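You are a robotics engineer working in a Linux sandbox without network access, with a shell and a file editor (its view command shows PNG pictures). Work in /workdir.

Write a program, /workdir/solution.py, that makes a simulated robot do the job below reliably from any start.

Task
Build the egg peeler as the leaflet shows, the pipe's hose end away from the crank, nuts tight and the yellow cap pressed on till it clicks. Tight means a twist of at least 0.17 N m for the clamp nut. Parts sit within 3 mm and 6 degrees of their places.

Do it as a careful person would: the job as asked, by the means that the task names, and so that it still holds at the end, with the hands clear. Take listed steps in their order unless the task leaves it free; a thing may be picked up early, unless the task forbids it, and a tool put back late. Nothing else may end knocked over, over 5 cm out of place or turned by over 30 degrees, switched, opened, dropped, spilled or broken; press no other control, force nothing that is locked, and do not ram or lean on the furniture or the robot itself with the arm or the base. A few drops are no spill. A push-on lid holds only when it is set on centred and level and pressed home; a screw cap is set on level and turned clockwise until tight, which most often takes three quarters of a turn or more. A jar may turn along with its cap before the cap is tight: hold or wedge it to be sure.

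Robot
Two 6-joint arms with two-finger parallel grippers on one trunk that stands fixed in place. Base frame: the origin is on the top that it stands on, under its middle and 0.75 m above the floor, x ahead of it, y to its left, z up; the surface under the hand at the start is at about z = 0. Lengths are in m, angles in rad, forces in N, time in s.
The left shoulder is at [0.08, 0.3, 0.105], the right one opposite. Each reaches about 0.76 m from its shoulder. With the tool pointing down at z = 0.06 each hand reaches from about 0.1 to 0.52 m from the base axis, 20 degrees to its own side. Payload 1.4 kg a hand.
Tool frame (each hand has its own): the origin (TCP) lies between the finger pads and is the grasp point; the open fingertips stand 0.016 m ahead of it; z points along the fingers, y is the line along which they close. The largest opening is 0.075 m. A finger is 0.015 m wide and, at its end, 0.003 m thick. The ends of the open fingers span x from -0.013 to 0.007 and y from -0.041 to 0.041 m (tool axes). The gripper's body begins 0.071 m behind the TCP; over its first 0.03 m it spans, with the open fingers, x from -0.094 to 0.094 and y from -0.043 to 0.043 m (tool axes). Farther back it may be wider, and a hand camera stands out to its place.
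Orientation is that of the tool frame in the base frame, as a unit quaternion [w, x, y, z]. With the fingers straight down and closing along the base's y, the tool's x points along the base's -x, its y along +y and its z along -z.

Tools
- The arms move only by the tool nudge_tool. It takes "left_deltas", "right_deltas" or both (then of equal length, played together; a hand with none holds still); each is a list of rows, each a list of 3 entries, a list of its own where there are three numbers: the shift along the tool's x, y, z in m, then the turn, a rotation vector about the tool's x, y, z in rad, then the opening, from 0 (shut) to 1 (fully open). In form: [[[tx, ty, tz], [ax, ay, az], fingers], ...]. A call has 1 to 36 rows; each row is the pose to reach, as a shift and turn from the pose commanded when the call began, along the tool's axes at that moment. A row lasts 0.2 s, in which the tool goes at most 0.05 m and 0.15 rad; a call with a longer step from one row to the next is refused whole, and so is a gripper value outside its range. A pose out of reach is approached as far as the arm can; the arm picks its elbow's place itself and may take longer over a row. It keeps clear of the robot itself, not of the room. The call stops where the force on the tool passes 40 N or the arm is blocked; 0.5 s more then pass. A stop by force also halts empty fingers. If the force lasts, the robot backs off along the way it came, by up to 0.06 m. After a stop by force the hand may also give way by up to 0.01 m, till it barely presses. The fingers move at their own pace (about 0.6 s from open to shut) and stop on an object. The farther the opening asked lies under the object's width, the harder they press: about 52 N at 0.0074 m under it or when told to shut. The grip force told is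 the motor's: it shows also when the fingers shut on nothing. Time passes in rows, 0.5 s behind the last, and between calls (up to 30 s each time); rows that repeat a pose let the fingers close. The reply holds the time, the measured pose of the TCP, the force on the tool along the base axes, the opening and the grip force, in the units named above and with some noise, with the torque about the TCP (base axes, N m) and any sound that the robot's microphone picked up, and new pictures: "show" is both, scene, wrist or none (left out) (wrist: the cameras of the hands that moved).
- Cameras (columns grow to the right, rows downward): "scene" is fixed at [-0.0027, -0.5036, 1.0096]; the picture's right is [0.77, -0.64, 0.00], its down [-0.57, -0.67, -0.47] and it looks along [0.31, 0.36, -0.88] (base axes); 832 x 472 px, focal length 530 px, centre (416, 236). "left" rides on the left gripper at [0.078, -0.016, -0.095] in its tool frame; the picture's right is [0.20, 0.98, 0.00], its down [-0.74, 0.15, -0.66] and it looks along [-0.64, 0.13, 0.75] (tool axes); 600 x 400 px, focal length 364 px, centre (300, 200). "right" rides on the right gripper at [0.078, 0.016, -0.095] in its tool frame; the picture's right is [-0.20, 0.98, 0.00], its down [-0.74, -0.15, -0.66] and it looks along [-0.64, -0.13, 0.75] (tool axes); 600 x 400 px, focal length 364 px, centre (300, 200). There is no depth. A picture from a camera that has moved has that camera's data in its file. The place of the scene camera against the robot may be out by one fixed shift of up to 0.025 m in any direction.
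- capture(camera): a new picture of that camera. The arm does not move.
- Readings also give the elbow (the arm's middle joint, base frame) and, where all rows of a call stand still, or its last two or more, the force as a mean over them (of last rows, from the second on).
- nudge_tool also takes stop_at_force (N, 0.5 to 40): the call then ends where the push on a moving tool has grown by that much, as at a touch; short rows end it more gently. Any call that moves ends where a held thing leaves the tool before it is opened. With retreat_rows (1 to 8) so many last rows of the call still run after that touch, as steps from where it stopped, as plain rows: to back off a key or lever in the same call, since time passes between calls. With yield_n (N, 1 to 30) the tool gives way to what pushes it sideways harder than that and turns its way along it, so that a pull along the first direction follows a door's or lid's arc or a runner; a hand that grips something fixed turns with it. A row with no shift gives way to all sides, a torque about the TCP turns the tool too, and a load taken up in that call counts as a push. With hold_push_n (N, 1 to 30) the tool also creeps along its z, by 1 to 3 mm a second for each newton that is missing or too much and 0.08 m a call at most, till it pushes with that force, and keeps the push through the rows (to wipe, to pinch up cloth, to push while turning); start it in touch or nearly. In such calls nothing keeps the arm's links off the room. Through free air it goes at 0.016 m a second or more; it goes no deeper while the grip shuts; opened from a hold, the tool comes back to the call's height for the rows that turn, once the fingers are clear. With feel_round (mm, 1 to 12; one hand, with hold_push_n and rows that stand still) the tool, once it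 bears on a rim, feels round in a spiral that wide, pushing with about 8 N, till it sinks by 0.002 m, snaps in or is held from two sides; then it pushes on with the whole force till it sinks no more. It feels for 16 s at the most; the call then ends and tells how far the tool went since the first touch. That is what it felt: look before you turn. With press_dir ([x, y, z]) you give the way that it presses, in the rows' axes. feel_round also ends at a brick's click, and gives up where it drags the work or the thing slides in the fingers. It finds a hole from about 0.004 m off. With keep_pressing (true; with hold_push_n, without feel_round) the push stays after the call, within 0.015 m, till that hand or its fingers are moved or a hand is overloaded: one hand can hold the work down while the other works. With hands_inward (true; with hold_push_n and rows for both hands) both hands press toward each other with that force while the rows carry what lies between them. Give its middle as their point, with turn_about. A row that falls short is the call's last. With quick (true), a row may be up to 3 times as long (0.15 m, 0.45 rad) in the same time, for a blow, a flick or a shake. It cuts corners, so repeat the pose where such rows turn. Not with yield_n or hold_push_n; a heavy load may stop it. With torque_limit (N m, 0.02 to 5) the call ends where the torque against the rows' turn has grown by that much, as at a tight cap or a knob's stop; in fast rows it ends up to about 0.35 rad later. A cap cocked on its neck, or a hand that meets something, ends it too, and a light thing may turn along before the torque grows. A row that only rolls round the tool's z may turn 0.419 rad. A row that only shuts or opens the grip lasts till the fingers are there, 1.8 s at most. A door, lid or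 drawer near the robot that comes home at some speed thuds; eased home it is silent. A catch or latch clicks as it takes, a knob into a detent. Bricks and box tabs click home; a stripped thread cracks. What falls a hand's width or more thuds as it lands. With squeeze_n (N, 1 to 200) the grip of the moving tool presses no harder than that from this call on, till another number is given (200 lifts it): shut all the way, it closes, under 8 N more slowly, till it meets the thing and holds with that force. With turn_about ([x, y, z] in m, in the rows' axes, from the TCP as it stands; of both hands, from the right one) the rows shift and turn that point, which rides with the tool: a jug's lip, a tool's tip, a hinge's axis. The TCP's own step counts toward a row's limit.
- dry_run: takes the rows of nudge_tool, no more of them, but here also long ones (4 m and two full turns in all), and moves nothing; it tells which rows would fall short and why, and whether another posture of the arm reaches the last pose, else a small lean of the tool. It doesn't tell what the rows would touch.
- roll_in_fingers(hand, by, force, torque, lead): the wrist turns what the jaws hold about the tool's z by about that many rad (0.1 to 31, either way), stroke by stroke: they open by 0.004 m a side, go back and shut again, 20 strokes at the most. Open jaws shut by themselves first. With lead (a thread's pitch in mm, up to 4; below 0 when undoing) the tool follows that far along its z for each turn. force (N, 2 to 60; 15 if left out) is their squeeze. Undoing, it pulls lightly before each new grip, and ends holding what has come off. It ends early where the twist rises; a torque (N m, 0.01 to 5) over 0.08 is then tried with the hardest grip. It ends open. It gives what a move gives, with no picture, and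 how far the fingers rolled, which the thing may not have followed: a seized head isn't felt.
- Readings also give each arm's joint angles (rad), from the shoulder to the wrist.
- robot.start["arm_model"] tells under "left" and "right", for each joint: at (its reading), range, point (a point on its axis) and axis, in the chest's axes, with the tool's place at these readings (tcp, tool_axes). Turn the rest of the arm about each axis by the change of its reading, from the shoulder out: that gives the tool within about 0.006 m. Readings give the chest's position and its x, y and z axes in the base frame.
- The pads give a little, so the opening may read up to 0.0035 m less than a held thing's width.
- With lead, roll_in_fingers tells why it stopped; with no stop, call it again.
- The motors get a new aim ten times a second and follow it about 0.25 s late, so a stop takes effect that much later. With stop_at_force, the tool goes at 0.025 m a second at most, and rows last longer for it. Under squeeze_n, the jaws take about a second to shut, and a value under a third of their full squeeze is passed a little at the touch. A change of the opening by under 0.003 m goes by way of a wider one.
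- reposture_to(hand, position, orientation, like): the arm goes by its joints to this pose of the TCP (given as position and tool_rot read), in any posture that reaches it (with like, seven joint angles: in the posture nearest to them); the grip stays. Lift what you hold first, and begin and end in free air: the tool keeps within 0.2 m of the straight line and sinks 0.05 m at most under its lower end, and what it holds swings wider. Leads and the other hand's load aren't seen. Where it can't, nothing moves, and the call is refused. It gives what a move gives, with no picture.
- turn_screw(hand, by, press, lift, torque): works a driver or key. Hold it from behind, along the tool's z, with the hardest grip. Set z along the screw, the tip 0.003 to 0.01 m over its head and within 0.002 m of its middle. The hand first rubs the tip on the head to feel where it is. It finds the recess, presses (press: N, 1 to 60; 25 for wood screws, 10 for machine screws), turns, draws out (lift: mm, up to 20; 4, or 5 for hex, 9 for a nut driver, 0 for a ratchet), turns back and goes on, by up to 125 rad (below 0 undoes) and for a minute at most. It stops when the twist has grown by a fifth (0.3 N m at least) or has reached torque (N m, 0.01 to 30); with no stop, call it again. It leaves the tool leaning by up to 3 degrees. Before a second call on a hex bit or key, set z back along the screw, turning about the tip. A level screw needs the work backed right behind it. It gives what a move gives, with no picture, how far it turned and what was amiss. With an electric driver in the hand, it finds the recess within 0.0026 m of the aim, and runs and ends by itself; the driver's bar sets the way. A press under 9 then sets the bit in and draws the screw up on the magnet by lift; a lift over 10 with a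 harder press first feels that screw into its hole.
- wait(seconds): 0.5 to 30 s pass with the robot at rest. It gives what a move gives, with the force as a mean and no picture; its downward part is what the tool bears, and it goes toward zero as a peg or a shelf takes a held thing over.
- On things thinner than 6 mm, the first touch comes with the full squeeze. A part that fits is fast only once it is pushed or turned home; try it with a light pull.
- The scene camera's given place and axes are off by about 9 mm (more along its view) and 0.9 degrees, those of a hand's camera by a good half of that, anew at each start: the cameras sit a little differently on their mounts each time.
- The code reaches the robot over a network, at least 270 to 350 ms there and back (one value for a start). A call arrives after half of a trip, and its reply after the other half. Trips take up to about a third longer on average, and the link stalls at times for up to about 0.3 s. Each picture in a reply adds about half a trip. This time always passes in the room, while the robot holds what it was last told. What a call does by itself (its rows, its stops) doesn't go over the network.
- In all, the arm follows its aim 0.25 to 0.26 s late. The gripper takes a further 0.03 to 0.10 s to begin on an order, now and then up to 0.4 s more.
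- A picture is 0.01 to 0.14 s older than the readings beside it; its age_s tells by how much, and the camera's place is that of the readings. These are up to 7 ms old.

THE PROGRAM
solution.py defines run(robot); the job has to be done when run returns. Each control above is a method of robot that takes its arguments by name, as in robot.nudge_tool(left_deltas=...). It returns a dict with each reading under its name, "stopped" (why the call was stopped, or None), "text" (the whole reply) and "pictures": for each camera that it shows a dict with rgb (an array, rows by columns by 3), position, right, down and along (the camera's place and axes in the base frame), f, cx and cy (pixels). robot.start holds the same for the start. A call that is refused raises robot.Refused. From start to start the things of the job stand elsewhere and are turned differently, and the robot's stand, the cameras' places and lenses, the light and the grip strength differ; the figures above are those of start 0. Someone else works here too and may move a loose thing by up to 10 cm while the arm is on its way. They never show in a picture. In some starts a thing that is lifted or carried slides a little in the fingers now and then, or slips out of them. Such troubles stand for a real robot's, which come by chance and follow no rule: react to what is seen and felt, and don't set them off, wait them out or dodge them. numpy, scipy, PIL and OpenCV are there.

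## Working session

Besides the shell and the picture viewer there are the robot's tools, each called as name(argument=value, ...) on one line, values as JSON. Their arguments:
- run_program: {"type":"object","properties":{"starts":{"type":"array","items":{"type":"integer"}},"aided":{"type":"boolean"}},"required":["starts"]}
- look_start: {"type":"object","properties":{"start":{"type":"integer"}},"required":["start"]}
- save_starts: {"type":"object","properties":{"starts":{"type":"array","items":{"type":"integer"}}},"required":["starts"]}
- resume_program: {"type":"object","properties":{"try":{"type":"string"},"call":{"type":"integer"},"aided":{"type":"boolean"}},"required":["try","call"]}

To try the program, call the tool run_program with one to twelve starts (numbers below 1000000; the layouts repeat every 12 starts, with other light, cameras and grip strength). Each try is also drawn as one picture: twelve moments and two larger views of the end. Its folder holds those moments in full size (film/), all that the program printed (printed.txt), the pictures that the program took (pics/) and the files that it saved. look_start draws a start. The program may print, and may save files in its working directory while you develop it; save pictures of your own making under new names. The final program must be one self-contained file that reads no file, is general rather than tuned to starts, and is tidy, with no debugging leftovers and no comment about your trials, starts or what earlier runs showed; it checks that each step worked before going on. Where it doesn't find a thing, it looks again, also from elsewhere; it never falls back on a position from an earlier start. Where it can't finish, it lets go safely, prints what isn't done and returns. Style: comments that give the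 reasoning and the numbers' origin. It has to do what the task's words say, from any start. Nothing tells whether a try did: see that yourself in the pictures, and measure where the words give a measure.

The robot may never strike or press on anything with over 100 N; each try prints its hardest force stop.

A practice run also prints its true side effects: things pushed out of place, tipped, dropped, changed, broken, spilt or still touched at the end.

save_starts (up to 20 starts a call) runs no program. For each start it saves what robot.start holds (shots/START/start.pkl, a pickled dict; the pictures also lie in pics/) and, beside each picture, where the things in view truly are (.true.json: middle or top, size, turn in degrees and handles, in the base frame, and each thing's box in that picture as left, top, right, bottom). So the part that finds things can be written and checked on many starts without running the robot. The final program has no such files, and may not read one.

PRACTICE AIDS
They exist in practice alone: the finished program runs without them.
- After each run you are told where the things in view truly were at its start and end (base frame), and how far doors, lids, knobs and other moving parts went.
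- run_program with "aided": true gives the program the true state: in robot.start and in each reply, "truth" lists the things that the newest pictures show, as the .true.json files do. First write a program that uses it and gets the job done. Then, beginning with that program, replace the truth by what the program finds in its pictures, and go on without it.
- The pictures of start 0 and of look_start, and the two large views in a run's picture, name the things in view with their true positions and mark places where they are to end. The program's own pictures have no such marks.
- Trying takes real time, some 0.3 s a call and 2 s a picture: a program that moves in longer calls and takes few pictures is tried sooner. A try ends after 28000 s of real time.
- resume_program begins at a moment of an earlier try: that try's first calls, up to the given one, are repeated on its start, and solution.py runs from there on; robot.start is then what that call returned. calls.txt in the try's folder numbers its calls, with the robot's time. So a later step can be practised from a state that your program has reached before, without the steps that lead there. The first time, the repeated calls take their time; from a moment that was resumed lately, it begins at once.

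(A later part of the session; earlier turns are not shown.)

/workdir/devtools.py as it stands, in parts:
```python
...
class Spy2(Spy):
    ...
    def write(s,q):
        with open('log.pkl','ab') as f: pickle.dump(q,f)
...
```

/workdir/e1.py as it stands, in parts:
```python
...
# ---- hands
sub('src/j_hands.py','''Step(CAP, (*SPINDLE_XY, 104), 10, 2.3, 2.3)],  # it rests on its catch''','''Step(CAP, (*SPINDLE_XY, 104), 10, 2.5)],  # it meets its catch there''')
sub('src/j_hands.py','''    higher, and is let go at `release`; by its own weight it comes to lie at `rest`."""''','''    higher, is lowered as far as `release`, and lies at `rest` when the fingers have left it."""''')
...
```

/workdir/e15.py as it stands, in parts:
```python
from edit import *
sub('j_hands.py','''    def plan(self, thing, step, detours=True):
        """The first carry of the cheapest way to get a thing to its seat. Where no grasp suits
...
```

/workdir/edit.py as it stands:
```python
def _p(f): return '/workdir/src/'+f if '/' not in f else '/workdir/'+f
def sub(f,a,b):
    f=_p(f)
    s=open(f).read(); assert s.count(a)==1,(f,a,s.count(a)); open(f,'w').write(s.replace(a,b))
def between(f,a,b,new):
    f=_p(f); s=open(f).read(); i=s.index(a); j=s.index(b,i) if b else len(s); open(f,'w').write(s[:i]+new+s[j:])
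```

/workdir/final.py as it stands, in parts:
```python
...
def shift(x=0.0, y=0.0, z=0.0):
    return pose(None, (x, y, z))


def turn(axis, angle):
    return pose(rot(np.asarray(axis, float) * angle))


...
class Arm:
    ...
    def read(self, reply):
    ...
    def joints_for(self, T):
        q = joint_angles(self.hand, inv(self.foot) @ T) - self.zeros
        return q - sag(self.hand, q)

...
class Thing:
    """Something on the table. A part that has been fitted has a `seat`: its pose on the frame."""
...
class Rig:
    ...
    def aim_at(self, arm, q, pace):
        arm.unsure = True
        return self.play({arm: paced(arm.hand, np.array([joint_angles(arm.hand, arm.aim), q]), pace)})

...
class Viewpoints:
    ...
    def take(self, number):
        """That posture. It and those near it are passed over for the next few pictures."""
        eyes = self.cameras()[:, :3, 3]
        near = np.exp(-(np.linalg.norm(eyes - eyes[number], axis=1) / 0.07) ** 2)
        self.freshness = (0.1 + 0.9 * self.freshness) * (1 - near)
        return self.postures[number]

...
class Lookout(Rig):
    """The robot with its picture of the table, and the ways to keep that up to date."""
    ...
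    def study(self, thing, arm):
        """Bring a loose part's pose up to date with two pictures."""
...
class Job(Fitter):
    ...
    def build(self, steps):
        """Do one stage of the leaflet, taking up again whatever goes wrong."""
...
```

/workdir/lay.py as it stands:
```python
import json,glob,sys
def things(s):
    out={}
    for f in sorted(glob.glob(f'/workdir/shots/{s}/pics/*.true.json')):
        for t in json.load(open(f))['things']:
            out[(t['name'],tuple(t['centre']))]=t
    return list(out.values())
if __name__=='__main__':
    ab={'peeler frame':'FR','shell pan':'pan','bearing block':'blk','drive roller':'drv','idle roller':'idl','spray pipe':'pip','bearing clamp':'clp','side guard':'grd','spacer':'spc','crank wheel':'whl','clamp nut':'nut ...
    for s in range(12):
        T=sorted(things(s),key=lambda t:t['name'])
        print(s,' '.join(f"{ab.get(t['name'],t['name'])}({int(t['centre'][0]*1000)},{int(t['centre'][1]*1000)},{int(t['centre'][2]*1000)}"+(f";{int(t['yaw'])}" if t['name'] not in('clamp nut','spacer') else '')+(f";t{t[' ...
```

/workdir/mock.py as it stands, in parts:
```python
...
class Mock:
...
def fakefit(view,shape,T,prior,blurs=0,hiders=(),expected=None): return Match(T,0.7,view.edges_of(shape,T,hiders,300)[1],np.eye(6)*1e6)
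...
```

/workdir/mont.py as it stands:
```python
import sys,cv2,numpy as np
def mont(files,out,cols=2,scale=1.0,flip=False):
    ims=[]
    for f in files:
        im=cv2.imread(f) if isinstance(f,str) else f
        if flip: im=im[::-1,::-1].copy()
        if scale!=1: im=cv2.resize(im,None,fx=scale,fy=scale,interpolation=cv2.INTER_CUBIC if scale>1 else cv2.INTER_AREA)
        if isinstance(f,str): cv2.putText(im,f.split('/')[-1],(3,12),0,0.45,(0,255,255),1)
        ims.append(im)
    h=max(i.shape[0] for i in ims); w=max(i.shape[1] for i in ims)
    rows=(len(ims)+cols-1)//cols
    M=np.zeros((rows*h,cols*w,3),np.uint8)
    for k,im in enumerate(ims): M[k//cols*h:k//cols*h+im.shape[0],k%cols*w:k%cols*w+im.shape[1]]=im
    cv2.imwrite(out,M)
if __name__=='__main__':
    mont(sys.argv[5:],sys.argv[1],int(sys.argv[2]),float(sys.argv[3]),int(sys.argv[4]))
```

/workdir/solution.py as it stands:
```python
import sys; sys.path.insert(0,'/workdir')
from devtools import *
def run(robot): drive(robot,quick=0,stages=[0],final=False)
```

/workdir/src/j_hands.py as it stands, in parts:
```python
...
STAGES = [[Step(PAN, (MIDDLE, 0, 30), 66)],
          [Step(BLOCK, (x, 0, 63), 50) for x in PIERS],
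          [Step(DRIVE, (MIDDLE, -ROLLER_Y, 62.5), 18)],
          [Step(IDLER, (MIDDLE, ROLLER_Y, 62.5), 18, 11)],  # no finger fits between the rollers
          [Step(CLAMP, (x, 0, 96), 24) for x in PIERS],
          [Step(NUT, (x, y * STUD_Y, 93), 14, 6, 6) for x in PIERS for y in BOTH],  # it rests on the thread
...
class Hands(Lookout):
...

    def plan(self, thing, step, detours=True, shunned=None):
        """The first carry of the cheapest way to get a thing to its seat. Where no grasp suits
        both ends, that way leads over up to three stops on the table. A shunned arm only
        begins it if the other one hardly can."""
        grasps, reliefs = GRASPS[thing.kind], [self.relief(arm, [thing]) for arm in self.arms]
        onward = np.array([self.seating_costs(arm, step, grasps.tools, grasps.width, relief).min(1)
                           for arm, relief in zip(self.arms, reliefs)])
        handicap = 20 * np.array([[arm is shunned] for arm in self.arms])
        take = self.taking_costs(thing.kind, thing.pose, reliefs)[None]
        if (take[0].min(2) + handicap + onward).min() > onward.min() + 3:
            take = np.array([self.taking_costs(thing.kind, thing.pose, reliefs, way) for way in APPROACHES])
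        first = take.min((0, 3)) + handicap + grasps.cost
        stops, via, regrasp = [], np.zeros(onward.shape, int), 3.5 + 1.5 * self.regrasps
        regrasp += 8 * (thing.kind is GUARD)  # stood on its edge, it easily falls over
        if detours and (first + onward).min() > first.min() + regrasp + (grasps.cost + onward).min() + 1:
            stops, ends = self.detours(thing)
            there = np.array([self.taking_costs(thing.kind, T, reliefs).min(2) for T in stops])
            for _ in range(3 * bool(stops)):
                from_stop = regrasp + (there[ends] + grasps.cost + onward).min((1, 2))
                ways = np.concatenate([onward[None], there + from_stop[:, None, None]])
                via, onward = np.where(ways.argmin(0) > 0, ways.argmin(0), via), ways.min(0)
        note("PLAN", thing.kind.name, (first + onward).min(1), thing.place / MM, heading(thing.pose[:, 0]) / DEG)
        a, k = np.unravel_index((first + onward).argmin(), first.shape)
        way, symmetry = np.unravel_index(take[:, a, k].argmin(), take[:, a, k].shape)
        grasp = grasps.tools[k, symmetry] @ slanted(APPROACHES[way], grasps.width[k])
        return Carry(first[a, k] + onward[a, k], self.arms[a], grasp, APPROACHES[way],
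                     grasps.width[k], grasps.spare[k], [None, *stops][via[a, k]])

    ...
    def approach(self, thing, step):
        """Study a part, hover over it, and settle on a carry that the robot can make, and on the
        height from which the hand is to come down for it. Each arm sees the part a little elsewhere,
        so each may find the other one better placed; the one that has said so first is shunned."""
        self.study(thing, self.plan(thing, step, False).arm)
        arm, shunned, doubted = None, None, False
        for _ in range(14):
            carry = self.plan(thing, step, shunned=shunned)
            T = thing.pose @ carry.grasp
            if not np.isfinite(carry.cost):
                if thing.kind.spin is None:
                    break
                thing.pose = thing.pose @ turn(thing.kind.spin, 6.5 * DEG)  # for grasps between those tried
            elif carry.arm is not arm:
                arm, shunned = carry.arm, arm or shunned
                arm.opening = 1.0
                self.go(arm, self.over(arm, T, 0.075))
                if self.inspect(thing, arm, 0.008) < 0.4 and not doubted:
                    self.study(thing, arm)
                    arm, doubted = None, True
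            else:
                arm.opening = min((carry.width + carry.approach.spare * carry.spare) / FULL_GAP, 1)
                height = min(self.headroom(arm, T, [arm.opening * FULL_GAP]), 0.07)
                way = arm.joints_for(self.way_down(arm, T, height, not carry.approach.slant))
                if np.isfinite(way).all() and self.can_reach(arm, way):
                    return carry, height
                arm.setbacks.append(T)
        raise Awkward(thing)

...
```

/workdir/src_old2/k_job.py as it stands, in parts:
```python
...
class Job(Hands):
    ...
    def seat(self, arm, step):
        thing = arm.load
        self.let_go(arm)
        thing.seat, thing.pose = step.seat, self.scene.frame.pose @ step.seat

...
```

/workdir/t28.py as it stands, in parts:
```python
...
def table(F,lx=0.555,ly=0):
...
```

```bash
cd /workdir; cp final_040.py solution.py; cut -c1-220 runs/041_start102/notes.txt
```

```text
39 177 SURVEYED [('frame', 333, -112, 0.0), ('leaflet', 553, -80, np.float64(0.72)), ('tray', 382, 218, np.float64(0.73)), ('tray', 385, -411, np.float64(0.7)), ('roller', 371, 229, np.float64(0.57)), ('pipe', 482, 207, 
39 177 PLAN shell pan [inf 8.8] [233.7 321.7 22.6] 61.32
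44 199  study shell pan ['l', 'l'] 0.61 [-0.1 0.4 1.0 -0.2 0.3 -0.9] [308, 314]
44 199 PLAN shell pan [3.8 5.2] [233.6 322.0 23.6] 60.41
46 205  see shell pan left 0.66 0.69 [-0.2 0.1 -2.0 -0.0 -0.0 0.3] [0.8 1.5 0.0]
46 205 PLAN shell pan [3.8 5.2] [233.4 322.2 21.6] 60.68
46 205 PICK shell pan left 3.80 [233.4 322.2 21.6] [-2.0 0.0 9.0] [0.0 -0.0 -10.0] [200.0 40.0 14.0]
49 211  see shell pan left 0.58 0.73 [0.5 -0.3 1.0 -0.0 0.0 -0.2] [0.2 0.3 -0.0]
53 218  gap 53.20 54.00 off [0.2 0.1 0.5 0.1 0.0 -0.1]
56 226   load 0.50 0.69 [0.0 0.2 -0.6 0.0 0.1 0.4] [-1.0 -0.0 0.0]
59 232   load 0.44 0.67 [-0.0 0.1 -1.8 0.0 -2.1 -0.2] [3.4 0.0 0.1]
62 239 SET shell pan [200.0 40.0 14.0] [-0.8 -0.3 3.7 -0.1 -0.4 0.1] 
65 244 PLAN shell pan [inf 0.3] [200.0 40.0 14.0] -0.00
71 267  study shell pan ['r', 'r'] 0.76 [-1.3 1.9 -3.4 -0.0 -0.0 0.1] [360, 441]
71 267 PLAN shell pan [inf 0.3] [198.7 41.9 10.6] 0.13
73 277  see shell pan right 0.10 0.64 [0.0 -10.0 0.4 0.0 -0.0 -0.1] [7.7 0.0 0.0]
78 296  study shell pan ['r', 'l'] 0.22 [-39.4 -11.3 0.1 0.0 0.0 -0.5] [392, 371]
78 296 TROUBLE the shell pan is not where it was
84 316 PLAN shell pan [inf 0.3] [148.6 -19.3 14.4] 0.01
89 338  study shell pan ['r', 'r'] 0.79 [-0.4 0.5 0.4 1.0 0.1 0.5] [448, 308]
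89 338 PLAN shell pan [inf 0.4] [148.2 -18.8 14.8] 0.54
91 348  see shell pan right 0.80 0.63 [0.0 -0.6 -4.7 0.0 -0.0 -0.4] [-0.4 -0.0 -0.0]
91 348 PLAN shell pan [inf 0.3] [148.2 -19.4 10.1] 0.19
91 348 PICK shell pan right 0.35 [148.2 -19.4 10.1] [3.4 0.0 12.5] [-1.7 -0.0 -9.8] False
94 353  see shell pan right 0.76 0.73 [-0.0 0.2 0.8 0.1 -0.0 -0.2] [0.7 0.0 0.0]
97 358  gap 53.10 54.00 off [0.0 -0.4 0.3 0.1 -0.2 -0.2]
101 371   load 0.55 0.76 [-0.1 -0.2 -0.6 -0.0 0.3 -0.0] [-0.1 0.0 0.0]
103 376   frame 0.74 0.40 [0.1 -0.3 -0.1 0.0 0.1 -0.1]
106 381   load 0.54 0.76 [-0.0 0.1 -0.1 -0.0 -0.1 -0.1] [-0.1 0.0 0.0]
106 381   frame 0.81 0.07 [-0.1 0.3 -0.3 -0.1 -0.0 0.1]
107 382   off [0.1 -1.0 -0.0 0.0 -0.1 -0.1]
116 399  down [1.2 -0.3 -0.8 -0.2 -0.1 0.0] [-1.3 0.0 0.7] 
117 400   load 0.56 0.71 [-0.1 0.1 -0.4 -0.0 -0.5 -0.2] [1.4 -0.0 -0.2]
123 412   frame 0.70 0.83 [0.3 -1.5 -0.2 -0.1 -0.1 -0.1]
123 412    along [89.0 82.2 87.5 72.3 84.7 75.4 79.3] [1.1 -1.4 3.6 -13.0 12.3 -15.7 18.7]
123 412  seated shell pan 0.89 0.58 [-0.7 2.6 -2.7 0.7 -0.3 -0.4]
123 412 STAGE 0 done rss 657
```

```bash
cd /workdir; cat mockr.py; cat mock.py | head -70
```

```text
# the planner on random layouts like the twelve
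from mock import *
def random_scene(J,seed):
    g=np.random.default_rng(seed); sc=J.scene; sh=g.choice([0,0,0.05,-0.05,0.1,-0.1,0.157,-0.157]); X=g.choice([0.38,0.38,0.38,0.364,0.33])
    leaf=Thing(LEAFLET,shift(X+0.175,sh)); tr=Thing(TRAY,shift(X,sh-0.32)); tr.shape=FITTED_TRAYS['right']; tl=Thing(TRAY,shift(X,sh+0.31)@turn(EZ,g.normal()*2*DEG)); tl.shape=FITTED_TRAYS['left']
    sc.things+=[leaf,tr,tl]
    rel=Relief(sc.bodies())
    while True:
        T=shift(g.uniform(0.27,0.46),sh+g.uniform(-0.06,0.06))@turn(EZ,g.uniform(0,6.283)); P=apply(T,FRAME.shape.edges[:,:3])
        if rel.under(P,12).max()<1e-3 and P[:,0].max()<X+0.16 and np.hypot(P[:,0],P[:,1]).min()>0.12: break
    sc.things.insert(0,Thing(FRAME,T))
    for k,tray in ((DRIVE,tl),(IDLER,tl),(GUARD,tr),(PIPE,tl)):
        if k is PIPE and g.random()<0.35: continue
        for p in CRADLED[k]: sc.things.append(Thing(k,tray.pose@shift(*np.array(p)*MM)@turn(EZ,-np.pi/2),1))
    for k in sorted(PARTS,key=lambda k:-k.radius):
        while sc.missing([k]):
            rel=J.relief(); left=k in (PAN,BLOCK,PIPE); rest=k.rests[-1] if k in (NUT,SPACER) and g.random()<0.07 else k.rests[0]
            while True:
                T=shift(g.uniform(0.05,0.6),sh+(g.uniform(-0.05,0.5) if left else g.uniform(-0.51,0.1)))@turn(EZ,g.uniform(0,6.283))@rest
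                P=apply(T,np.vstack([k.shape.edges[:,:3],k.shape.body])); gr=rel.under(P).min(); d=min(np.linalg.norm(T[:2,3]-BASE[h][:2]) for h in HANDS)
                if rel.under(P,10).max()<gr+5e-4 and gr<0.009 and 0.115<d<0.54 and np.linalg.norm(T[:2,3])>0.12 and min(np.abs(P[:,:2]-BASE[h][:2]).__truediv__([0.05,0.11]).max(1).min() for h in HANDS)>1: break
            sc.things.append(Thing(k,shift(z=gr)@T,1))
    return f'stand {sh} x {X} frame {(sc.frame.place[:2]*100).round()} {heading(sc.frame.pose[:,0])/DEG:.0f}'
if __name__=='__main__':
  lib.fit=fakefit; lib.slid=lambda v,s,T,*a:T; lib.rate=lambda v,k,T,h,b,p:fakefit(v,k.shape,T,p,b,h)
  def _seek(s,k,p): s.scene.things+= [t for t in s.all if t.kind is k and t not in s.scene.things]
  lib.Lookout.seek=_seek
  lib.Rig.push=lambda s,arm,T,force,place=None: s.aim_at(arm,arm.joints_for(T),0.18); lib.Arm.orders=lambda s,a:a
  for s in map(int,sys.argv[2:]):
    R=Mock(0); J=Job(R); t0=time.time(); head=random_scene(J,s); J.all=list(J.scene.things); out=[]
    def nt(*a):
        if sys.argv[1]=='v' and not a[0].startswith(' ') or sys.argv[1]=='vv': note(*a)
        if a[0]=='PICK': out.append(f"{a[1].split()[-1][:3]}{a[2][0].upper()}{a[3]:.0f}"+('>' if a[-1] is not False else ''))
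        if a[0]=='TURN': out.append(f"t{a[1][0]}{a[2]:.0f}")
        if a[0]=='TROUBLE':
            th=getattr(a[1],'thing',None); out.append(f"!{a[1]}"[:50]+(f'@{(th.place[:2]*100).round()}' if th else ''))
            if sys.argv[1]!='q': short_trace(a[1])
    lib.note=nt
    for steps in STAGES[:int(os.environ.get('UPTO',99))]:
        try: J.build(steps)
        except MISHAPS as e:
            out.append('FAIL'); save_job(J,f'/tmp/fail{s}_{steps[0].kind.name.split()[-1]}.pkl')
            for a in J.arms:
                if a.load: a.load.held=False; a.load=None; a.opening=1.
            for st in steps:
                if st not in J.done:
                    th=J.placed.get(st) or [t for t in J.all if t.kind is st.kind and t.seat is None][0]; th.seat,th.pose=st.seat,J.seat_pose(st,0)
                    if th not in J.scene.things: J.scene.things.append(th)
    try: J.stand_clear()
    except MISHAPS as e: out.append(f'NOTCLEAR {e}')
    print('==',s,head,'|',' '.join(k for k,_ in itertools.groupby(out)),'| cpu',int(time.time()-t0),flush=True)
from devtools import *
import lay
class Mock:
    class Refused(Exception): pass
    def __init__(s,n):
        s.start=pickle.load(open(f'/workdir/shots/{n}/start.pkl','rb')); s.cmd={}; s.gap={}; s.t=0; s.n=0; s.strokes=0; s.presses=0; s.fail=set()
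        for h in HANDS: s.cmd[h]=Arm(h,s.start).reading; s.gap[h]=0.075
    def reposture_to(s,hand,position,orientation,like):
        s.cmd[hand]=pose(Rotation.from_quat(np.roll(orientation,-1)).as_matrix(),position); return s.nudge_tool()
    def dry_run(s,**k): return {'text':'ok'}
    def nudge_tool(s,show='none',**k):
        r={'stopped':None,'pictures':{}}; s.n+=1; s.t+=0.85
        for h in HANDS:
            rows=k.get(h+'_deltas')
            if rows:
                assert len(rows)<=36; s.t+=0.2*len(rows)
                P=np.array([np.eye(4)]+[pose(rot(a),p) for p,a,o in rows]); m=3 if k.get('quick') else 1
                if (strides(P)*0.94).max()>m: raise s.Refused(f'step {strides(P).max():.2f} row {strides(P).argmax()} of {len(rows)}')
                s.cmd[h]=s.cmd[h]@P[-1]; o=rows[-1][2]*0.075
                if o>0: s.gap[h]=o; s.__dict__['o'+h]=o
                else:
                    f=sys._getframe(4); s.gap[h]=f.f_locals['carry'].width-0.001 if f.f_code.co_name=='pick' else s.gap[h] if s.gap[h]<s.__dict__.get('o'+h,0) else max(s.__dict__.get('o'+h,0)-0.0095,0)
                if 'torque_limit' in k:
                    s.strokes+=1
                    if s.strokes>=3: r['stopped']='torque'; s.cmd[h]=s.cmd[h]@inv(P[-1])
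                    if s.strokes==4: s.strokes=0
                if any(f.name=='press_home' for f in traceback.extract_stack()): r['heard']='snap'
                if show!='none': r['pictures'][h]={'rgb':np.full((400,600,3),128,np.uint8),'f':364,'cx':300,'cy':200}; C=s.cmd[h]@camera_mount(h); r['pictures'][h].update(right=C[:3,0],down=C[:3,1],along=C[:3,2])
            x,y,z,w=Rotation.from_matrix(s.cmd[h][:3,:3]).as_quat()
            r.update({h+'_tool_rot':[w,x,y,z],h+'_position':s.cmd[h][:3,3].copy(),h+'_finger_gap':s.gap[h],h+'_contact_force':[0,0,0],h+'_wrist_torque':[0,0,0],h+'_joint angles':[0]*7})
        return r
def fakefit(view,shape,T,prior,blurs=0,hiders=(),expected=None): return Match(T,0.7,view.edges_of(shape,T,hiders,300)[1],np.eye(6)*1e6)
def scene_of(J,s):
    f=f'/workdir/runs/009_start{s}/things.pkl'; sc=J.scene
    TR=truths(pickle.load(open(f'/workdir/runs/009_start{s}/log.pkl','rb')))+lay.things(s); TR=list({(t['name'],*np.round(t['centre'],2)):t for t in TR}.values())
    get=lambda n:[t for t in TR if t['name']==n]
    fr=get('peeler frame')[0]; sc.things.append(Thing(FRAME,shift(*fr['centre'][:2])@turn(EZ,fr['yaw']*DEG)))
    g=min(get('side guard'),key=lambda t:t['centre'][0])['centre']; sc.things.append(Thing(LEAFLET,shift(g[0]+0.12,g[1]+0.27))); d=get('drive roller')[0]
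    t=Thing(TRAY,shift(g[0]-0.055,g[1]-0.05)); t.shape=FITTED_TRAYS['right']; sc.things.append(t)
    Td=shift(*d['centre'])@turn(EZ,d['yaw']*DEG)@shift(x=-0.014); t=Thing(TRAY,laid_flat(Td@turn(EZ,np.pi/2)@shift(0.011,-0.012))); t.shape=FITTED_TRAYS['left']; sc.things.append(t)
    for k in PARTS:
        for t in get(k.name):
            c={'bearing clamp':(0,0,12),'crank wheel':(0,0,10)}.get(k.name,(OFF.get(k.name,0),0,0))
            R=turn(EZ,t['yaw']*DEG)@turn(EY,np.pi/2*(t['tilt']>70 and k in (NUT,SPACER,CAP)))
            th=Thing(k,shift(*t['centre'])@R@shift(*-np.array(c)*MM),1)
            if sc.missing([k]) and not any(th.overlaps(o) for o in sc.of(k)): sc.things.append(th)
    for name in os.environ.get('FLIP','').split(','):
        for th in (sc.of(KINDS[name]) if name else []): th.pose=th.pose@turn(EX,np.pi)
    lack=[k.name for k in sc.missing(PARTS)]
    for k in sc.missing(PARTS):
        while sc.missing([k]): sc.things.append(Thing(k,J.stops(k,J.relief(),k.rests[0])[2],1))
    return lack
if __name__=='__main__':
  lib.fit=fakefit; lib.slid=lambda v,s,T,*a:T; lib.rate=lambda v,k,T,h,b,p:fakefit(v,k.shape,T,p,b,h); lib.Lookout.seek=lambda s,k,p:None
  def _push(s,arm,T,force,place=None):
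    if not np.isfinite(arm.lead(arm.joints_for(T),force,np.zeros(3))).all(): print('NANPUSH')
    return s.aim_at(arm,arm.joints_for(T),0.18)
  lib.Rig.push=_push; lib.Arm.orders=lambda s,a:a
  for s in map(int,sys.argv[2:]):
    R=Mock(s); J=Job(R); t0=time.time(); print('==',s,'lack',scene_of(J,s)); out=[]
    def nt(*a):
        if sys.argv[1]=='v' and not a[0].startswith(' ') or sys.argv[1]=='vv': note(*a)
        if a[0]=='PICK': out.append(f"{a[1].split()[-1][:3]}{a[2][0].upper()}{a[3]:.0f}"+('>' if a[-1] is not False else ''))
        if a[0]=='TURN': out.append(f"t{a[1][0]}{a[2]}")
        if a[0]=='TROUBLE':
            out.append(f"!{a[1]}"[:60])
            if sys.argv[1]!='q': short_trace(a[1]); globals()['TB']=a[1].__traceback__; raise KeyboardInterrupt
    lib.note=nt
    for steps in STAGES[:int(os.environ.get('UPTO',99))]:
        try: J.build(steps)
```

```bash
cd /workdir; cat > e16.py <<'EOF'
from edit import *
sub('j_hands.py','''    def plan(self, thing, step, detours=True, shunned=None):
        """The first carry of the cheapest way to get a thing to its seat. Where no grasp suits
        both ends, that way leads over up to three stops on the table. A shunned arm only
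        begins it if the other one hardly can."""
''','''    def plan(self, thing, step, detours=True, handicaps=(0, 0)):
        """The first carry of the cheapest way to get a thing to its seat. Where no grasp suits
        both ends, that way leads over up to three stops on the table. Each arm's handicap is
        added to the cost of beginning with it."""
''')
sub('j_hands.py','''        handicap = 20 * np.array([[arm is shunned] for arm in self.arms])
''','')
sub('j_hands.py','''(take[0].min(2) + handicap + onward)''','''(take[0].min(2) + np.c_[handicaps,] + onward)''')
sub('j_hands.py','''take.min((0, 3)) + handicap + grasps.cost''','''take.min((0, 3)) + np.c_[handicaps,] + grasps.cost''')
sub('j_hands.py','''        height from which the hand is to come down for it. Each arm sees the part a little elsewhere,
        so each may find the other one better placed; the one that has said so first is shunned."""
        self.study(thing, self.plan(thing, step, False).arm)
        arm, shunned, doubted = None, None, False
        for _ in range(14):
            carry = self.plan(thing, step, shunned=shunned)
''','''        height from which the hand is to come down for it. Each arm sees the part a little elsewhere,
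        so each may find the other one better placed: to hand the job back gets ever dearer."""
        self.study(thing, self.plan(thing, step, False).arm)
        arm, handicaps, doubted = None, [0, 0], False
        for round_ in range(14):
            carry = self.plan(thing, step, handicaps=handicaps)
''')
sub('j_hands.py','''                arm, shunned = carry.arm, arm or shunned
''','''                if arm:
                    handicaps = [5 * round_ * (other is arm) for other in self.arms]
                arm = carry.arm
''')
s=open('src/j_hands.py').read().replace('np.c_[handicaps,]','np.vstack(handicaps)'); open('src/j_hands.py','w').write(s)
EOF
python e16.py; cat > t130.py <<'EOF'
from mockr import *
lib.fit=fakefit; lib.slid=lambda v,s,T,*a:T; lib.rate=lambda v,k,T,h,b,p:fakefit(v,k.shape,T,p,b,h)
lib.Lookout.seek=lambda s,k,p: s.scene.things.extend(t for t in s.all if t.kind is k and t not in s.scene.things)
lib.Rig.push=lambda s,arm,T,force,place=None: s.aim_at(arm,arm.joints_for(T),0.18); lib.Arm.orders=lambda s,a:a
orig=lib.Hands.taking_costs; oi=lib.Hands.inspect
for extra in ([4,4],[14,14],[0,np.inf]):
    R=Mock(0); J=Job(R); sc=J.scene; sh=-0.1
    sc.things.append(Thing(FRAME,shift(0.333,-0.112)@turn(EZ,38*DEG)))
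    tr=Thing(TRAY,shift(0.385,-0.411)); tr.shape=FITTED_TRAYS['right']; tl=Thing(TRAY,shift(0.382,0.218)); tl.shape=FITTED_TRAYS['left']
    sc.things+=[Thing(LEAFLET,shift(0.553,-0.08)),tr,tl,Thing(PAN,shift(0.2336,0.322,0.022)@turn(EZ,60.4*DEG),1)]; J.all=list(sc.things); J.seer=None
    def insp(s,thing,arm,reach): s.seer=arm; return oi(s,thing,arm,reach)
    def tc(s,kind,T,reliefs,*a):
        c=orig(s,kind,T,reliefs,*a)
        if s.seer and abs(T[1,3]-0.322)<0.004 and abs(T[0,3]-0.2336)<0.004: k=s.arms.index(s.seer); c[k]+=extra[k]
        return c
    lib.Hands.inspect=insp; lib.Hands.taking_costs=tc
    def nt(*a):
        if a[0] in('PLAN','PICK','TROUBLE'): print('  ',a[0],a[2] if len(a)>2 else a[1],J.seer and J.seer.hand,flush=True)
    lib.note=nt; print('extra',extra)
    J.build(STAGES[0]); print('done',len(J.done))
EOF
timeout 300 python t130.py
```

```text
extra [4, 4]
   PLAN [ inf 4.25] None
   PLAN [ inf 4.25] None
   PLAN [3.8  8.25] right
   PLAN [7.8  9.25] left
   PICK left left
   PLAN [inf 0.3] left
   PLAN [inf 0.3] left
   PLAN [inf 0.3] right
   PICK right right
done 1
extra [14, 14]
   PLAN [ inf 4.25] None
   PLAN [ inf 4.25] None
   PLAN [ 3.8  18.25] right
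   PLAN [ inf 9.25] left
   PLAN [13.8  18.25] right
   PLAN [17.8  19.25] left
   PICK left left
   PLAN [inf 0.3] left
   PLAN [inf 0.3] left
   PLAN [inf 0.3] right
   PICK right right
done 1
extra [0, inf]
   PLAN [ inf 4.25] None
   PLAN [ inf 4.25] None
   PLAN [3.8 inf] right
   PLAN [3.8  9.25] left
   PICK left left
   PLAN [inf 0.3] left
   PLAN [inf 0.3] left
   PLAN [inf 0.3] right
   PICK right right
done 1
```

```bash
cd /workdir; python build.py | tail -4; diff final.py final_040.py; cp final.py solution.py; cp final.py final_042.py; awk 'length>120' solution.py | wc -l
```

```text
UNUSED local outline eye
UNUSED local hides eye
UNDEFINED set()
2797 lines
2160c2160
<     def plan(self, thing, step, detours=True, handicaps=(0, 0)):
---
>     def plan(self, thing, step, detours=True):
2162,2163c2162
<         both ends, that way leads over up to three stops on the table. Each arm's handicap is
<         added to the cost of beginning with it."""
---
>         both ends, that way leads over up to three stops on the table."""
2168c2167
<         if (take[0].min(2) + np.vstack(handicaps) + onward).min() > onward.min() + 3:
---
>         if (take[0].min(2) + onward).min() > onward.min() + 3:
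2170c2169
<         first = take.min((0, 3)) + np.vstack(handicaps) + grasps.cost
---
>         first = take.min((0, 3)) + grasps.cost
2250,2251c2249
<         height from which the hand is to come down for it. Each arm sees the part a little elsewhere,
<         so each may find the other one better placed: to hand the job back gets ever dearer."""
---
>         height from which the hand is to come down for it."""
2253,2255c2251,2253
<         arm, handicaps, doubted = None, [0, 0], False
<         for round_ in range(14):
<             carry = self.plan(thing, step, handicaps=handicaps)
---
>         arm, doubted = None, False
>         for _ in range(14):
>             carry = self.plan(thing, step)
2262,2263d2259
<                 if arm:
<                     handicaps = [5 * round_ * (other is arm) for other in self.arms]
0
```

run_program(starts=[114,108,109,110])

```text
start 114: the program ran to its end; ended at 3201 s after 1161 calls; force stops 0; side effects: none; picture: runs/042_start114/film.png
truly, at the start (base frame, m): peeler frame middle [0.33, -0.121, 0.053], turned 38.0 degrees; shell pan middle [0.232, 0.314, 0.022], turned -120.0 degrees; bearing block middle [0.075, 0.094, 0.013], turned 90.0 degrees; bearing block middle [0.258, 0.138, 0.021], turned 167.0 degrees; drive roller middle [0.369, 0.208, 0.026], turned -90.0 degrees; idle roller middle [0.424, 0.219, 0.026], turned -90.0 degrees; spray pipe middle [0.481, 0.213, 0.028], turned -90.0 degrees; bearing clamp middle [0.305, -0.357, 0.04], turned 0.0 degrees; side guard middle [0.435, -0.37, 0.031], turned -90.0 degrees; bearing clamp middle [0.328, -0.529, 0.04], turned 141.0 degrees; side guard middle [0.49, -0.37, 0.031], turned -90.0 degrees; spacer middle [0.256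, -0.497, 0.021], turned 134.0 degrees; crank wheel middle [0.45, -0.493, 0.028], turned 0.0 degrees; clamp nut middle [0.228, -0.552, 0.012], turned 84.0 degrees; clamp nut middle [0.18, -0.297, 0.007], turned -37.0 degrees; clamp nut middle [0.417, -0.574, 0.007], turned -3.0 degrees
truly, at the end (base frame, m): peeler frame middle [0.329, -0.121, 0.053], turned 38.0 degrees; shell pan middle [0.296, -0.145, 0.03], turned -142.0 degrees; bearing block middle [0.23, -0.196, 0.063], turned -142.0 degrees; bearing block middle [0.366, -0.093, 0.063], turned -142.0 degrees; drive roller middle [0.317, -0.147, 0.063], turned 37.0 degrees; idle roller middle [0.292, -0.133, 0.063], turned 37.0 degrees; spray pipe middle [0.286, -0.152, 0.132], turned 38.0 degrees; bearing clamp middle [0.23, -0.196, 0.108], turned -142.0 degrees; side guard middle [0.319, -0.172, 0.081], turned 38.0 degrees; bearing clamp middle [0.365, -0.092, 0.108], turned -142.0 degrees; side guard middle [0.276, -0.118, 0.081], turned 37.0 degrees; crank wheel middle [0.426, -0.062, 0.094], turned 38.0 degrees; clamp nut middle [0.393, -0.13, 0.093], turned 158.0 degrees; clamp nut middle [0.259, -0.234, 0.093], turned -124.0 degrees; clamp nut middle [0.201, -0.16, 0.093], turned -61.0 degrees; clamp nut middle [0.336, -0.056, 0.093], turned 59.0 degrees

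start 108: the program ran to its end; ended at 2659 s after 1036 calls; force stops 0; side effects: none; picture: runs/042_start108/film.png
truly, at the start (base frame, m): peeler frame middle [0.383, 0.065, 0.053], turned 176.0 degrees; shell pan middle [0.114, 0.478, 0.014], turned -31.0 degrees; bearing block middle [0.278, 0.402, 0.021], turned 6.0 degrees; bearing block middle [0.245, 0.201, 0.018], turned -122.0 degrees; drive roller middle [0.351, 0.334, 0.026], turned -95.0 degrees; idle roller middle [0.407, 0.339, 0.026], turned -95.0 degrees; spray pipe middle [0.463, 0.328, 0.028], turned -95.0 degrees; bearing clamp middle [0.36, -0.087, 0.032], turned -174.0 degrees; side guard middle [0.435, -0.22, 0.031], turned -90.0 degrees; bearing clamp middle [0.351, -0.44, 0.032], turned 102.0 degrees; side guard middle [0.49, -0.22, 0.031], turned -90.0 degrees; spacer middle [0.176, -0.447, 0.013], turned -59.0 degrees; crank wheel middle [0.583, -0.442, 0.02], turned 58.0 degrees; clamp nut middle [0.176, -0.402, 0.007], turned 164.0 degrees; clamp nut middle [0.396, -0.341, 0.015], turned 111.0 degrees; clamp nut middle [0.232, -0.126, 0.011], turned -174.0 degrees
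truly, at the end (base frame, m): peeler frame middle [0.383, 0.065, 0.053], turned 176.0 degrees; shell pan middle [0.423, 0.063, 0.03], turned 176.0 degrees; bearing block middle [0.338, 0.069, 0.063], turned 176.0 degrees; bearing block middle [0.507, 0.058, 0.063], turned -4.0 degrees; drive roller middle [0.41, 0.077, 0.063], turned 176.0 degrees; idle roller middle [0.42, 0.051, 0.063], turned 176.0 degrees; spray pipe middle [0.438, 0.061, 0.132], turned 176.0 degrees; bearing clamp middle [0.508, 0.056, 0.108], turned 175.0 degrees; side guard middle [0.426, 0.097, 0.081], turned 176.0 degrees; bearing clamp middle [0.337, 0.068, 0.108], turned 176.0 degrees; side guard middle [0.42, 0.028, 0.081], turned 176.0 degrees; crank wheel middle [0.271, 0.086, 0.094], turned 176.0 degrees; clamp nut middle [0.335, 0.021, 0.093], turned 79.0 degrees; clamp nut middle [0.341, 0.115, 0.093], turned -5.0 degrees; clamp nut middle [0.504, 0.01, 0.093], turned -4.0 degrees; clamp nut middle [0.511, 0.104, 0.093], turned 62.0 degrees

start 109: the program ran to its end; ended at 3713 s after 1128 calls; force stops 0; side effects: none; picture: runs/042_start109/film.png
truly, at the start (base frame, m): peeler frame middle [0.33, -0.005, 0.053], turned -90.0 degrees; shell pan middle [0.162, 0.427, 0.018], turned 47.0 degrees; bearing block middle [0.171, 0.212, 0.018], turned -123.0 degrees; bearing block middle [0.449, 0.077, 0.013], turned 178.0 degrees; drive roller middle [0.353, 0.309, 0.026], turned -88.0 degrees; idle roller middle [0.408, 0.322, 0.026], turned -88.0 degrees; spray pipe middle [0.465, 0.318, 0.028], turned -88.0 degrees; bearing clamp middle [0.352, -0.307, 0.04], turned 117.0 degrees; side guard middle [0.435, -0.27, 0.031], turned -90.0 degrees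; bearing clamp middle [0.09, -0.423, 0.032], turned 176.0 degrees; side guard middle [0.49, -0.27, 0.031], turned -90.0 degrees; spacer middle [0.25, -0.245, 0.021], turned 12.0 degrees; crank wheel middle [0.413, -0.432, 0.028], turned 55.0 degrees; clamp nut middle [0.442, -0.083, 0.007], turned 15.0 degrees; clamp nut middle [0.09, 0.031, 0.007], turned 93.0 degrees; clamp nut middle [0.15, -0.233, 0.007], turned -126.0 degrees
truly, at the end (base frame, m): peeler frame middle [0.329, -0.005, 0.053], turned -90.0 degrees; shell pan middle [0.329, 0.036, 0.03], turned -90.0 degrees; bearing block middle [0.329, 0.12, 0.063], turned -90.0 degrees; bearing block middle [0.329, -0.05, 0.063], turned -90.0 degrees; drive roller middle [0.316, 0.019, 0.063], turned -90.0 degrees; idle roller middle [0.342, 0.033, 0.063], turned -90.0 degrees; spray pipe middle [0.464, 0.318, 0.028], turned -88.0 degrees; bearing clamp middle [0.329, -0.05, 0.108], turned 90.0 degrees; side guard middle [0.435, -0.27, 0.031], turned -90.0 degrees; bearing clamp middle [0.329, 0.12, 0.108], turned 90.0 degrees; side guard middle [0.49, -0.27, 0.031], turned -90.0 degrees; spacer middle [0.25, -0.245, 0.021], turned 12.0 degrees; crank wheel middle [0.413, -0.432, 0.028], turned 55.0 degrees; clamp nut middle [0.282, 0.12, 0.093], turned -128.0 degrees; clamp nut middle [0.196, 0.041, 0.011], turned 13.0 degrees; clamp nut middle [0.282, -0.05, 0.093], turned 18.0 degrees
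Gave up, as the clamp nut has moved. Not done: clamp nut, side guard, side guard, spacer, crank wheel, spindle cap, spray pipe.

start 110: the program ran to its end; ended at 1351 s after 350 calls; force stops 0; side effects: none; picture: runs/042_start110/film.png
truly, at the start (base frame, m): peeler frame middle [0.331, 0.107, 0.053], turned -100.0 degrees; shell pan middle [0.27, 0.375, 0.022], turned 39.0 degrees; bearing block middle [0.368, 0.578, 0.013], turned 95.0 degrees; bearing block middle [0.131, 0.153, 0.013], turned 131.0 degrees; drive roller middle [0.369, 0.408, 0.026], turned -90.0 degrees; idle roller middle [0.424, 0.418, 0.026], turned -90.0 degrees; spray pipe middle [0.569, 0.449, 0.009], turned 103.0 degrees; bearing clamp middle [0.315, -0.399, 0.032], turned -61.0 degrees; side guard middle [0.435, -0.17, 0.031], turned -90.0 degrees; bearing clamp middle [0.146, -0.013, 0.032], turned 169.0 degrees; side guard middle [0.49, -0.17, 0.031], turned -90.0 degrees; crank wheel middle [0.501, -0.381, 0.024], turned 43.0 degrees; clamp nut middle [0.383, -0.149, 0.015], turned 29.0 degrees; clamp nut middle [0.295, -0.206, 0.015], turned 171.0 degrees; clamp nut middle [0.36, -0.202, 0.015], turned 69.0 degrees; spindle cap middle [0.164, -0.102, 0.008], turned 101.0 degrees
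truly, at the end (base frame, m): peeler frame middle [0.331, 0.107, 0.053], turned -100.0 degrees; shell pan middle [0.337, 0.148, 0.03], turned -100.0 degrees; bearing block middle [0.351, 0.23, 0.063], turned -100.0 degrees; drive roller middle [0.402, 0.41, 0.02], turned -90.0 degrees; idle roller middle [0.425, 0.418, 0.026], turned -90.0 degrees; spray pipe middle [0.569, 0.449, 0.009], turned 103.0 degrees; bearing clamp middle [0.315, -0.399, 0.032], turned -61.0 degrees; side guard middle [0.435, -0.17, 0.031], turned -90.0 degrees; bearing clamp middle [0.146, -0.013, 0.032], turned 169.0 degrees; side guard middle [0.49, -0.17, 0.031], turned -90.0 degrees; spacer middle [0.34, -0.103, 0.021], turned -84.0 degrees; crank wheel middle [0.501, -0.381, 0.024], turned 43.0 degrees; clamp nut middle [0.383, -0.149, 0.015], turned 29.0 degrees; clamp nut middle [0.21, -0.161, 0.011], turned 3.0 degrees; clamp nut middle [0.295, -0.206, 0.015], turned 171.0 degrees; folded yellow t-shirt middle [0.242, -0.63, 0.031], turned -89.0 degrees
Gave up, as no hand can take the drive roller. Not done: drive roller, idle roller, bearing clamp, bearing clamp, clamp nut, clamp nut, clamp nut, clamp nut, side guard, side guard, spacer, crank wheel, spindle cap, spray pipe.
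```

```bash
cd /workdir; ls runs/042_start110/pics | grep png | sort -n | tr '\n' ' '; echo; echo; ls runs/042_start109/pics | grep png | sort -n | tail -130 | tr '\n' ' '
```

```text
000_left.png 000_right.png 000_scene.png 002_left.png 002_right.png 006_left.png 006_right.png 010_left.png 010_right.png 013_left.png 013_right.png 017_left.png 017_right.png 020_left.png 020_right.png 023_left.png 023_right.png 026_left.png 026_right.png 029_left.png 029_right.png 032_left.png 032_right.png 035_left.png 035_right.png 038_left.png 038_right.png 042_left.png 042_right.png 049_left.png 051_left.png 054_left.png 059_left.png 067_left.png 070_left.png 072_left.png 083_left.png 090_left.png 094_left.png 096_left.png 099_left.png 104_left.png 113_left.png 115_left.png 124_left.png 128_left.png 132_left.png 134_left.png 137_left.png 141_left.png 149_left.png 151_left.png 159_left.png 164_left.png 167_left.png 169_left.png 172_left.png 176_left.png 192_left.png 192_right.png 195_left.png 195_right.png 197_left.png 197_right.png 199_left.png 199_right.png 203_left.png 203_right.png 205_left.png 205_right.png 208_left.png 212_left.png 215_left.png 215_right.png 218_left.png 218_right.png 220_left.png 220_right.png 222_left.png 222_right.png 226_left.png 228_left.png 233_left.png 233_right.png 236_left.png 236_right.png 238_left.png 238_right.png 240_left.png 240_right.png 242_left.png 242_right.png 245_left.png 245_right.png 248_left.png 251_left.png 256_left.png 256_right.png 258_left.png 258_right.png 261_left.png 261_right.png 264_left.png 264_right.png 267_left.png 269_left.png 274_left.png 274_right.png 276_left.png 276_right.png 278_left.png 278_right.png 281_left.png 281_right.png 286_left.png 289_left.png 292_left.png 292_right.png 296_left.png 296_right.png 298_left.png 298_right.png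 300_left.png 300_right.png 302_left.png 302_right.png 305_left.png 305_right.png 309_left.png 312_left.png 316_left.png 316_right.png 320_left.png 320_right.png 323_left.png 326_left.png 331_left.png 331_right.png 333_left.png 333_right.png 335_left.png 335_right.png 337_left.png 337_right.png 340_left.png 343_left.png 347_left.png 347_right.png 349_left.png 349_right.png 351_left.png 351_right.png 353_left.png 353_right.png 356_left.png 360_left.png 364_left.png 364_right.png 366_left.png 366_right.png 369_left.png 369_right.png 371_left.png 371_right.png 374_left.png 374_right.png 377_left.png 377_right.png 380_left.png 382_left.png 386_left.png 386_right.png 388_left.png 388_right.png 391_left.png 391_right.png 393_left.png 393_right.png 396_left.png 399_left.png 

628_right.png 633_left.png 635_left.png 637_left.png 641_left.png 649_left.png 651_left.png 656_left.png 660_left.png 663_left.png 708_left.png 712_right.png 714_right.png 718_right.png 722_right.png 735_right.png 737_right.png 747_right.png 751_right.png 754_right.png 798_right.png 801_right.png 803_right.png 806_right.png 810_right.png 818_right.png 821_right.png 825_right.png 829_right.png 834_left.png 883_left.png 887_right.png 890_left.png 895_right.png 899_right.png 908_right.png 910_right.png 919_right.png 923_right.png 926_right.png 929_right.png 932_left.png 932_right.png 934_left.png 934_right.png 937_right.png 941_left.png 945_right.png 948_right.png 951_right.png 954_left.png 959_left.png 967_left.png 969_left.png 978_left.png 980_left.png 983_right.png 987_right.png 990_left.png 992_left.png 994_left.png 998_left.png 1002_right.png 1004_right.png 1006_right.png 1010_right.png 1013_left.png 1015_left.png 1017_left.png 1021_left.png 1024_right.png 1026_right.png 1029_right.png 1033_right.png 1036_left.png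 1038_left.png 1040_left.png 1044_left.png 1047_right.png 1049_right.png 1051_right.png 1056_right.png 1060_left.png 1062_left.png 1064_left.png 1068_left.png 1071_right.png 1073_right.png 1076_right.png 1080_right.png 1083_left.png 1085_left.png 1087_left.png 1091_left.png 1094_right.png 1096_right.png 1098_right.png 1103_right.png 1106_left.png 1108_left.png 1110_left.png 1114_left.png 1118_right.png 1120_right.png 1122_right.png 1127_right.png 1130_left.png 1132_left.png 1134_left.png 1138_left.png 1141_right.png 1143_right.png 1146_right.png 1150_right.png 1153_left.png 1155_left.png 1157_left.png 1161_left.png 1164_right.png 1166_right.png 1169_right.png 1174_right.png 1177_left.png 1180_left.png 1182_left.png 1186_left.png 1189_right.png 1191_right.png 1193_right.png 1197_right.png 
```

View /workdir/runs/042_start110/film.png

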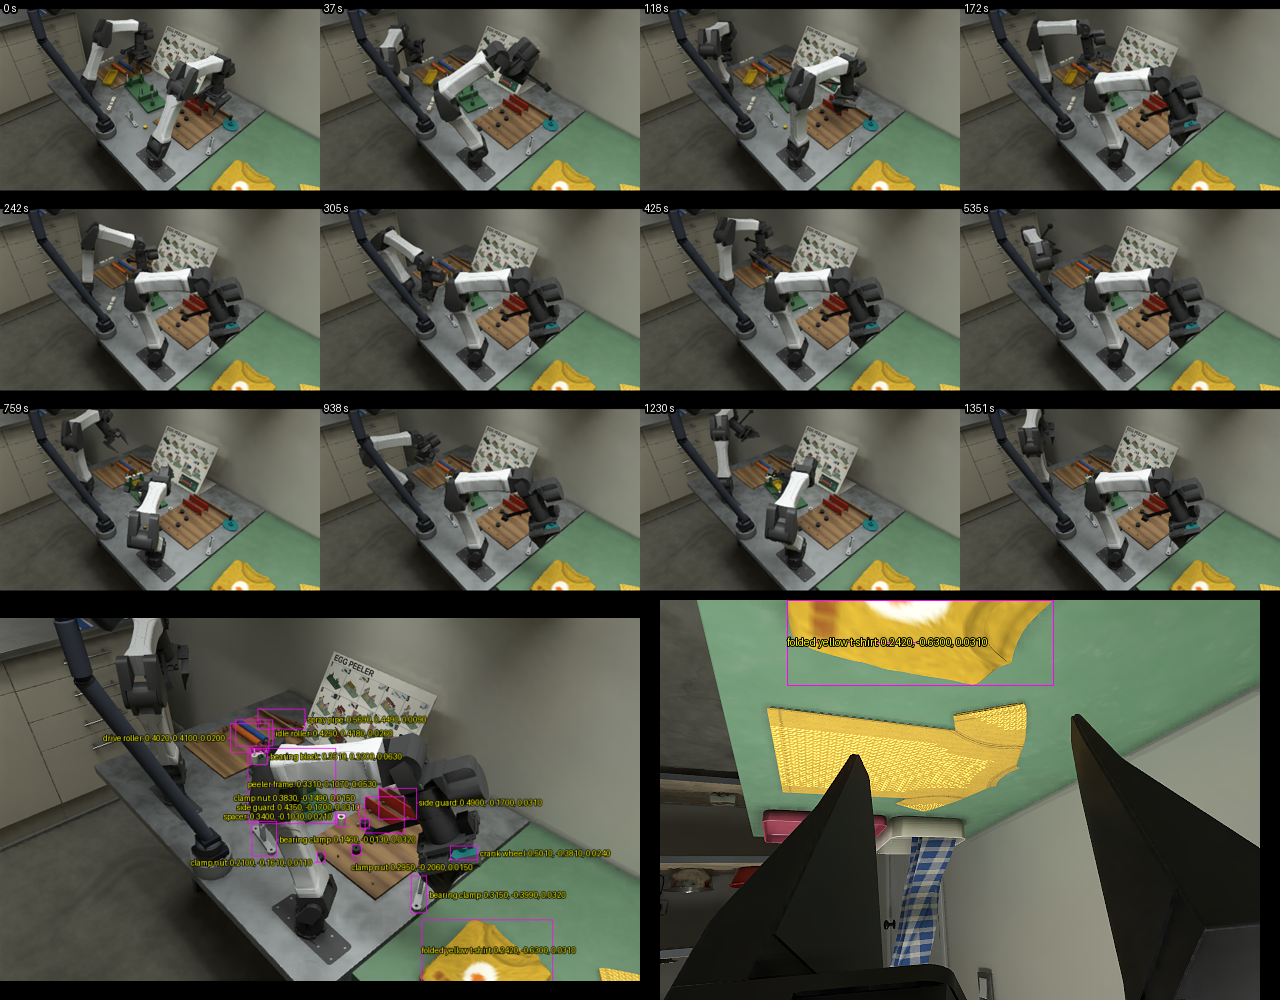

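```bash
cd /workdir; P=runs/042_start110/pics; python mont.py /tmp/a.png 3 0.8 1 $P/167_left.png $P/169_left.png $P/172_left.png $P/176_left.png $P/192_left.png $P/195_left.png $P/208_left.png $P/212_left.png $P/226_left.png; sed -n 158,185p runs/042_start110/calls.txt | tr '\n' ';'; P=runs/042_start109/pics; python mont.py /tmp/b.png 4 0.6 1 $(for n in 887_right 890_left 895_right 899_right 908_right 910_right 919_right 923_right 926_right 929_right 937_right 941_left 945_right 948_right 951_right 954_left 959_left 967_left 969_left 978_left; do echo $P/$n.png; done);  python mont.py /tmp/c.png 4 0.6 1 $(for n in 980_left 983_right 987_right 990_left 992_left 994_left 998_left 1002_right 1004_right 1006_right 1010_right 1013_left 1015_left 1017_left 1021_left 1024_right; do echo $P/$n.png; done)
```

```text
158 464.2 s nudge_tool;159 466.5 s nudge_tool;160 467.5 s reposture_to;161 468.6 s nudge_tool;162 475.2 s nudge_tool;163 476.2 s nudge_tool;164 483.0 s nudge_tool;165 484.1 s nudge_tool;166 489.0 s nudge_tool;167 490.0 s nudge_tool;168 502.6 s nudge_tool;169 503.6 s nudge_tool;170 504.6 s nudge_tool;171 509.1 s nudge_tool;172 510.1 s nudge_tool;173 519.3 s nudge_tool;174 525.9 s nudge_tool;175 526.9 s nudge_tool;176 535.4 s nudge_tool;177 537.2 s nudge_tool;178 538.3 s nudge_tool;179 553.1 s nudge_tool;180 559.9 s nudge_tool;181 561.0 s nudge_tool;182 566.5 s nudge_tool;183 567.6 s nudge_tool;184 578.4 s nudge_tool;185 579.4 s nudge_tool;
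```

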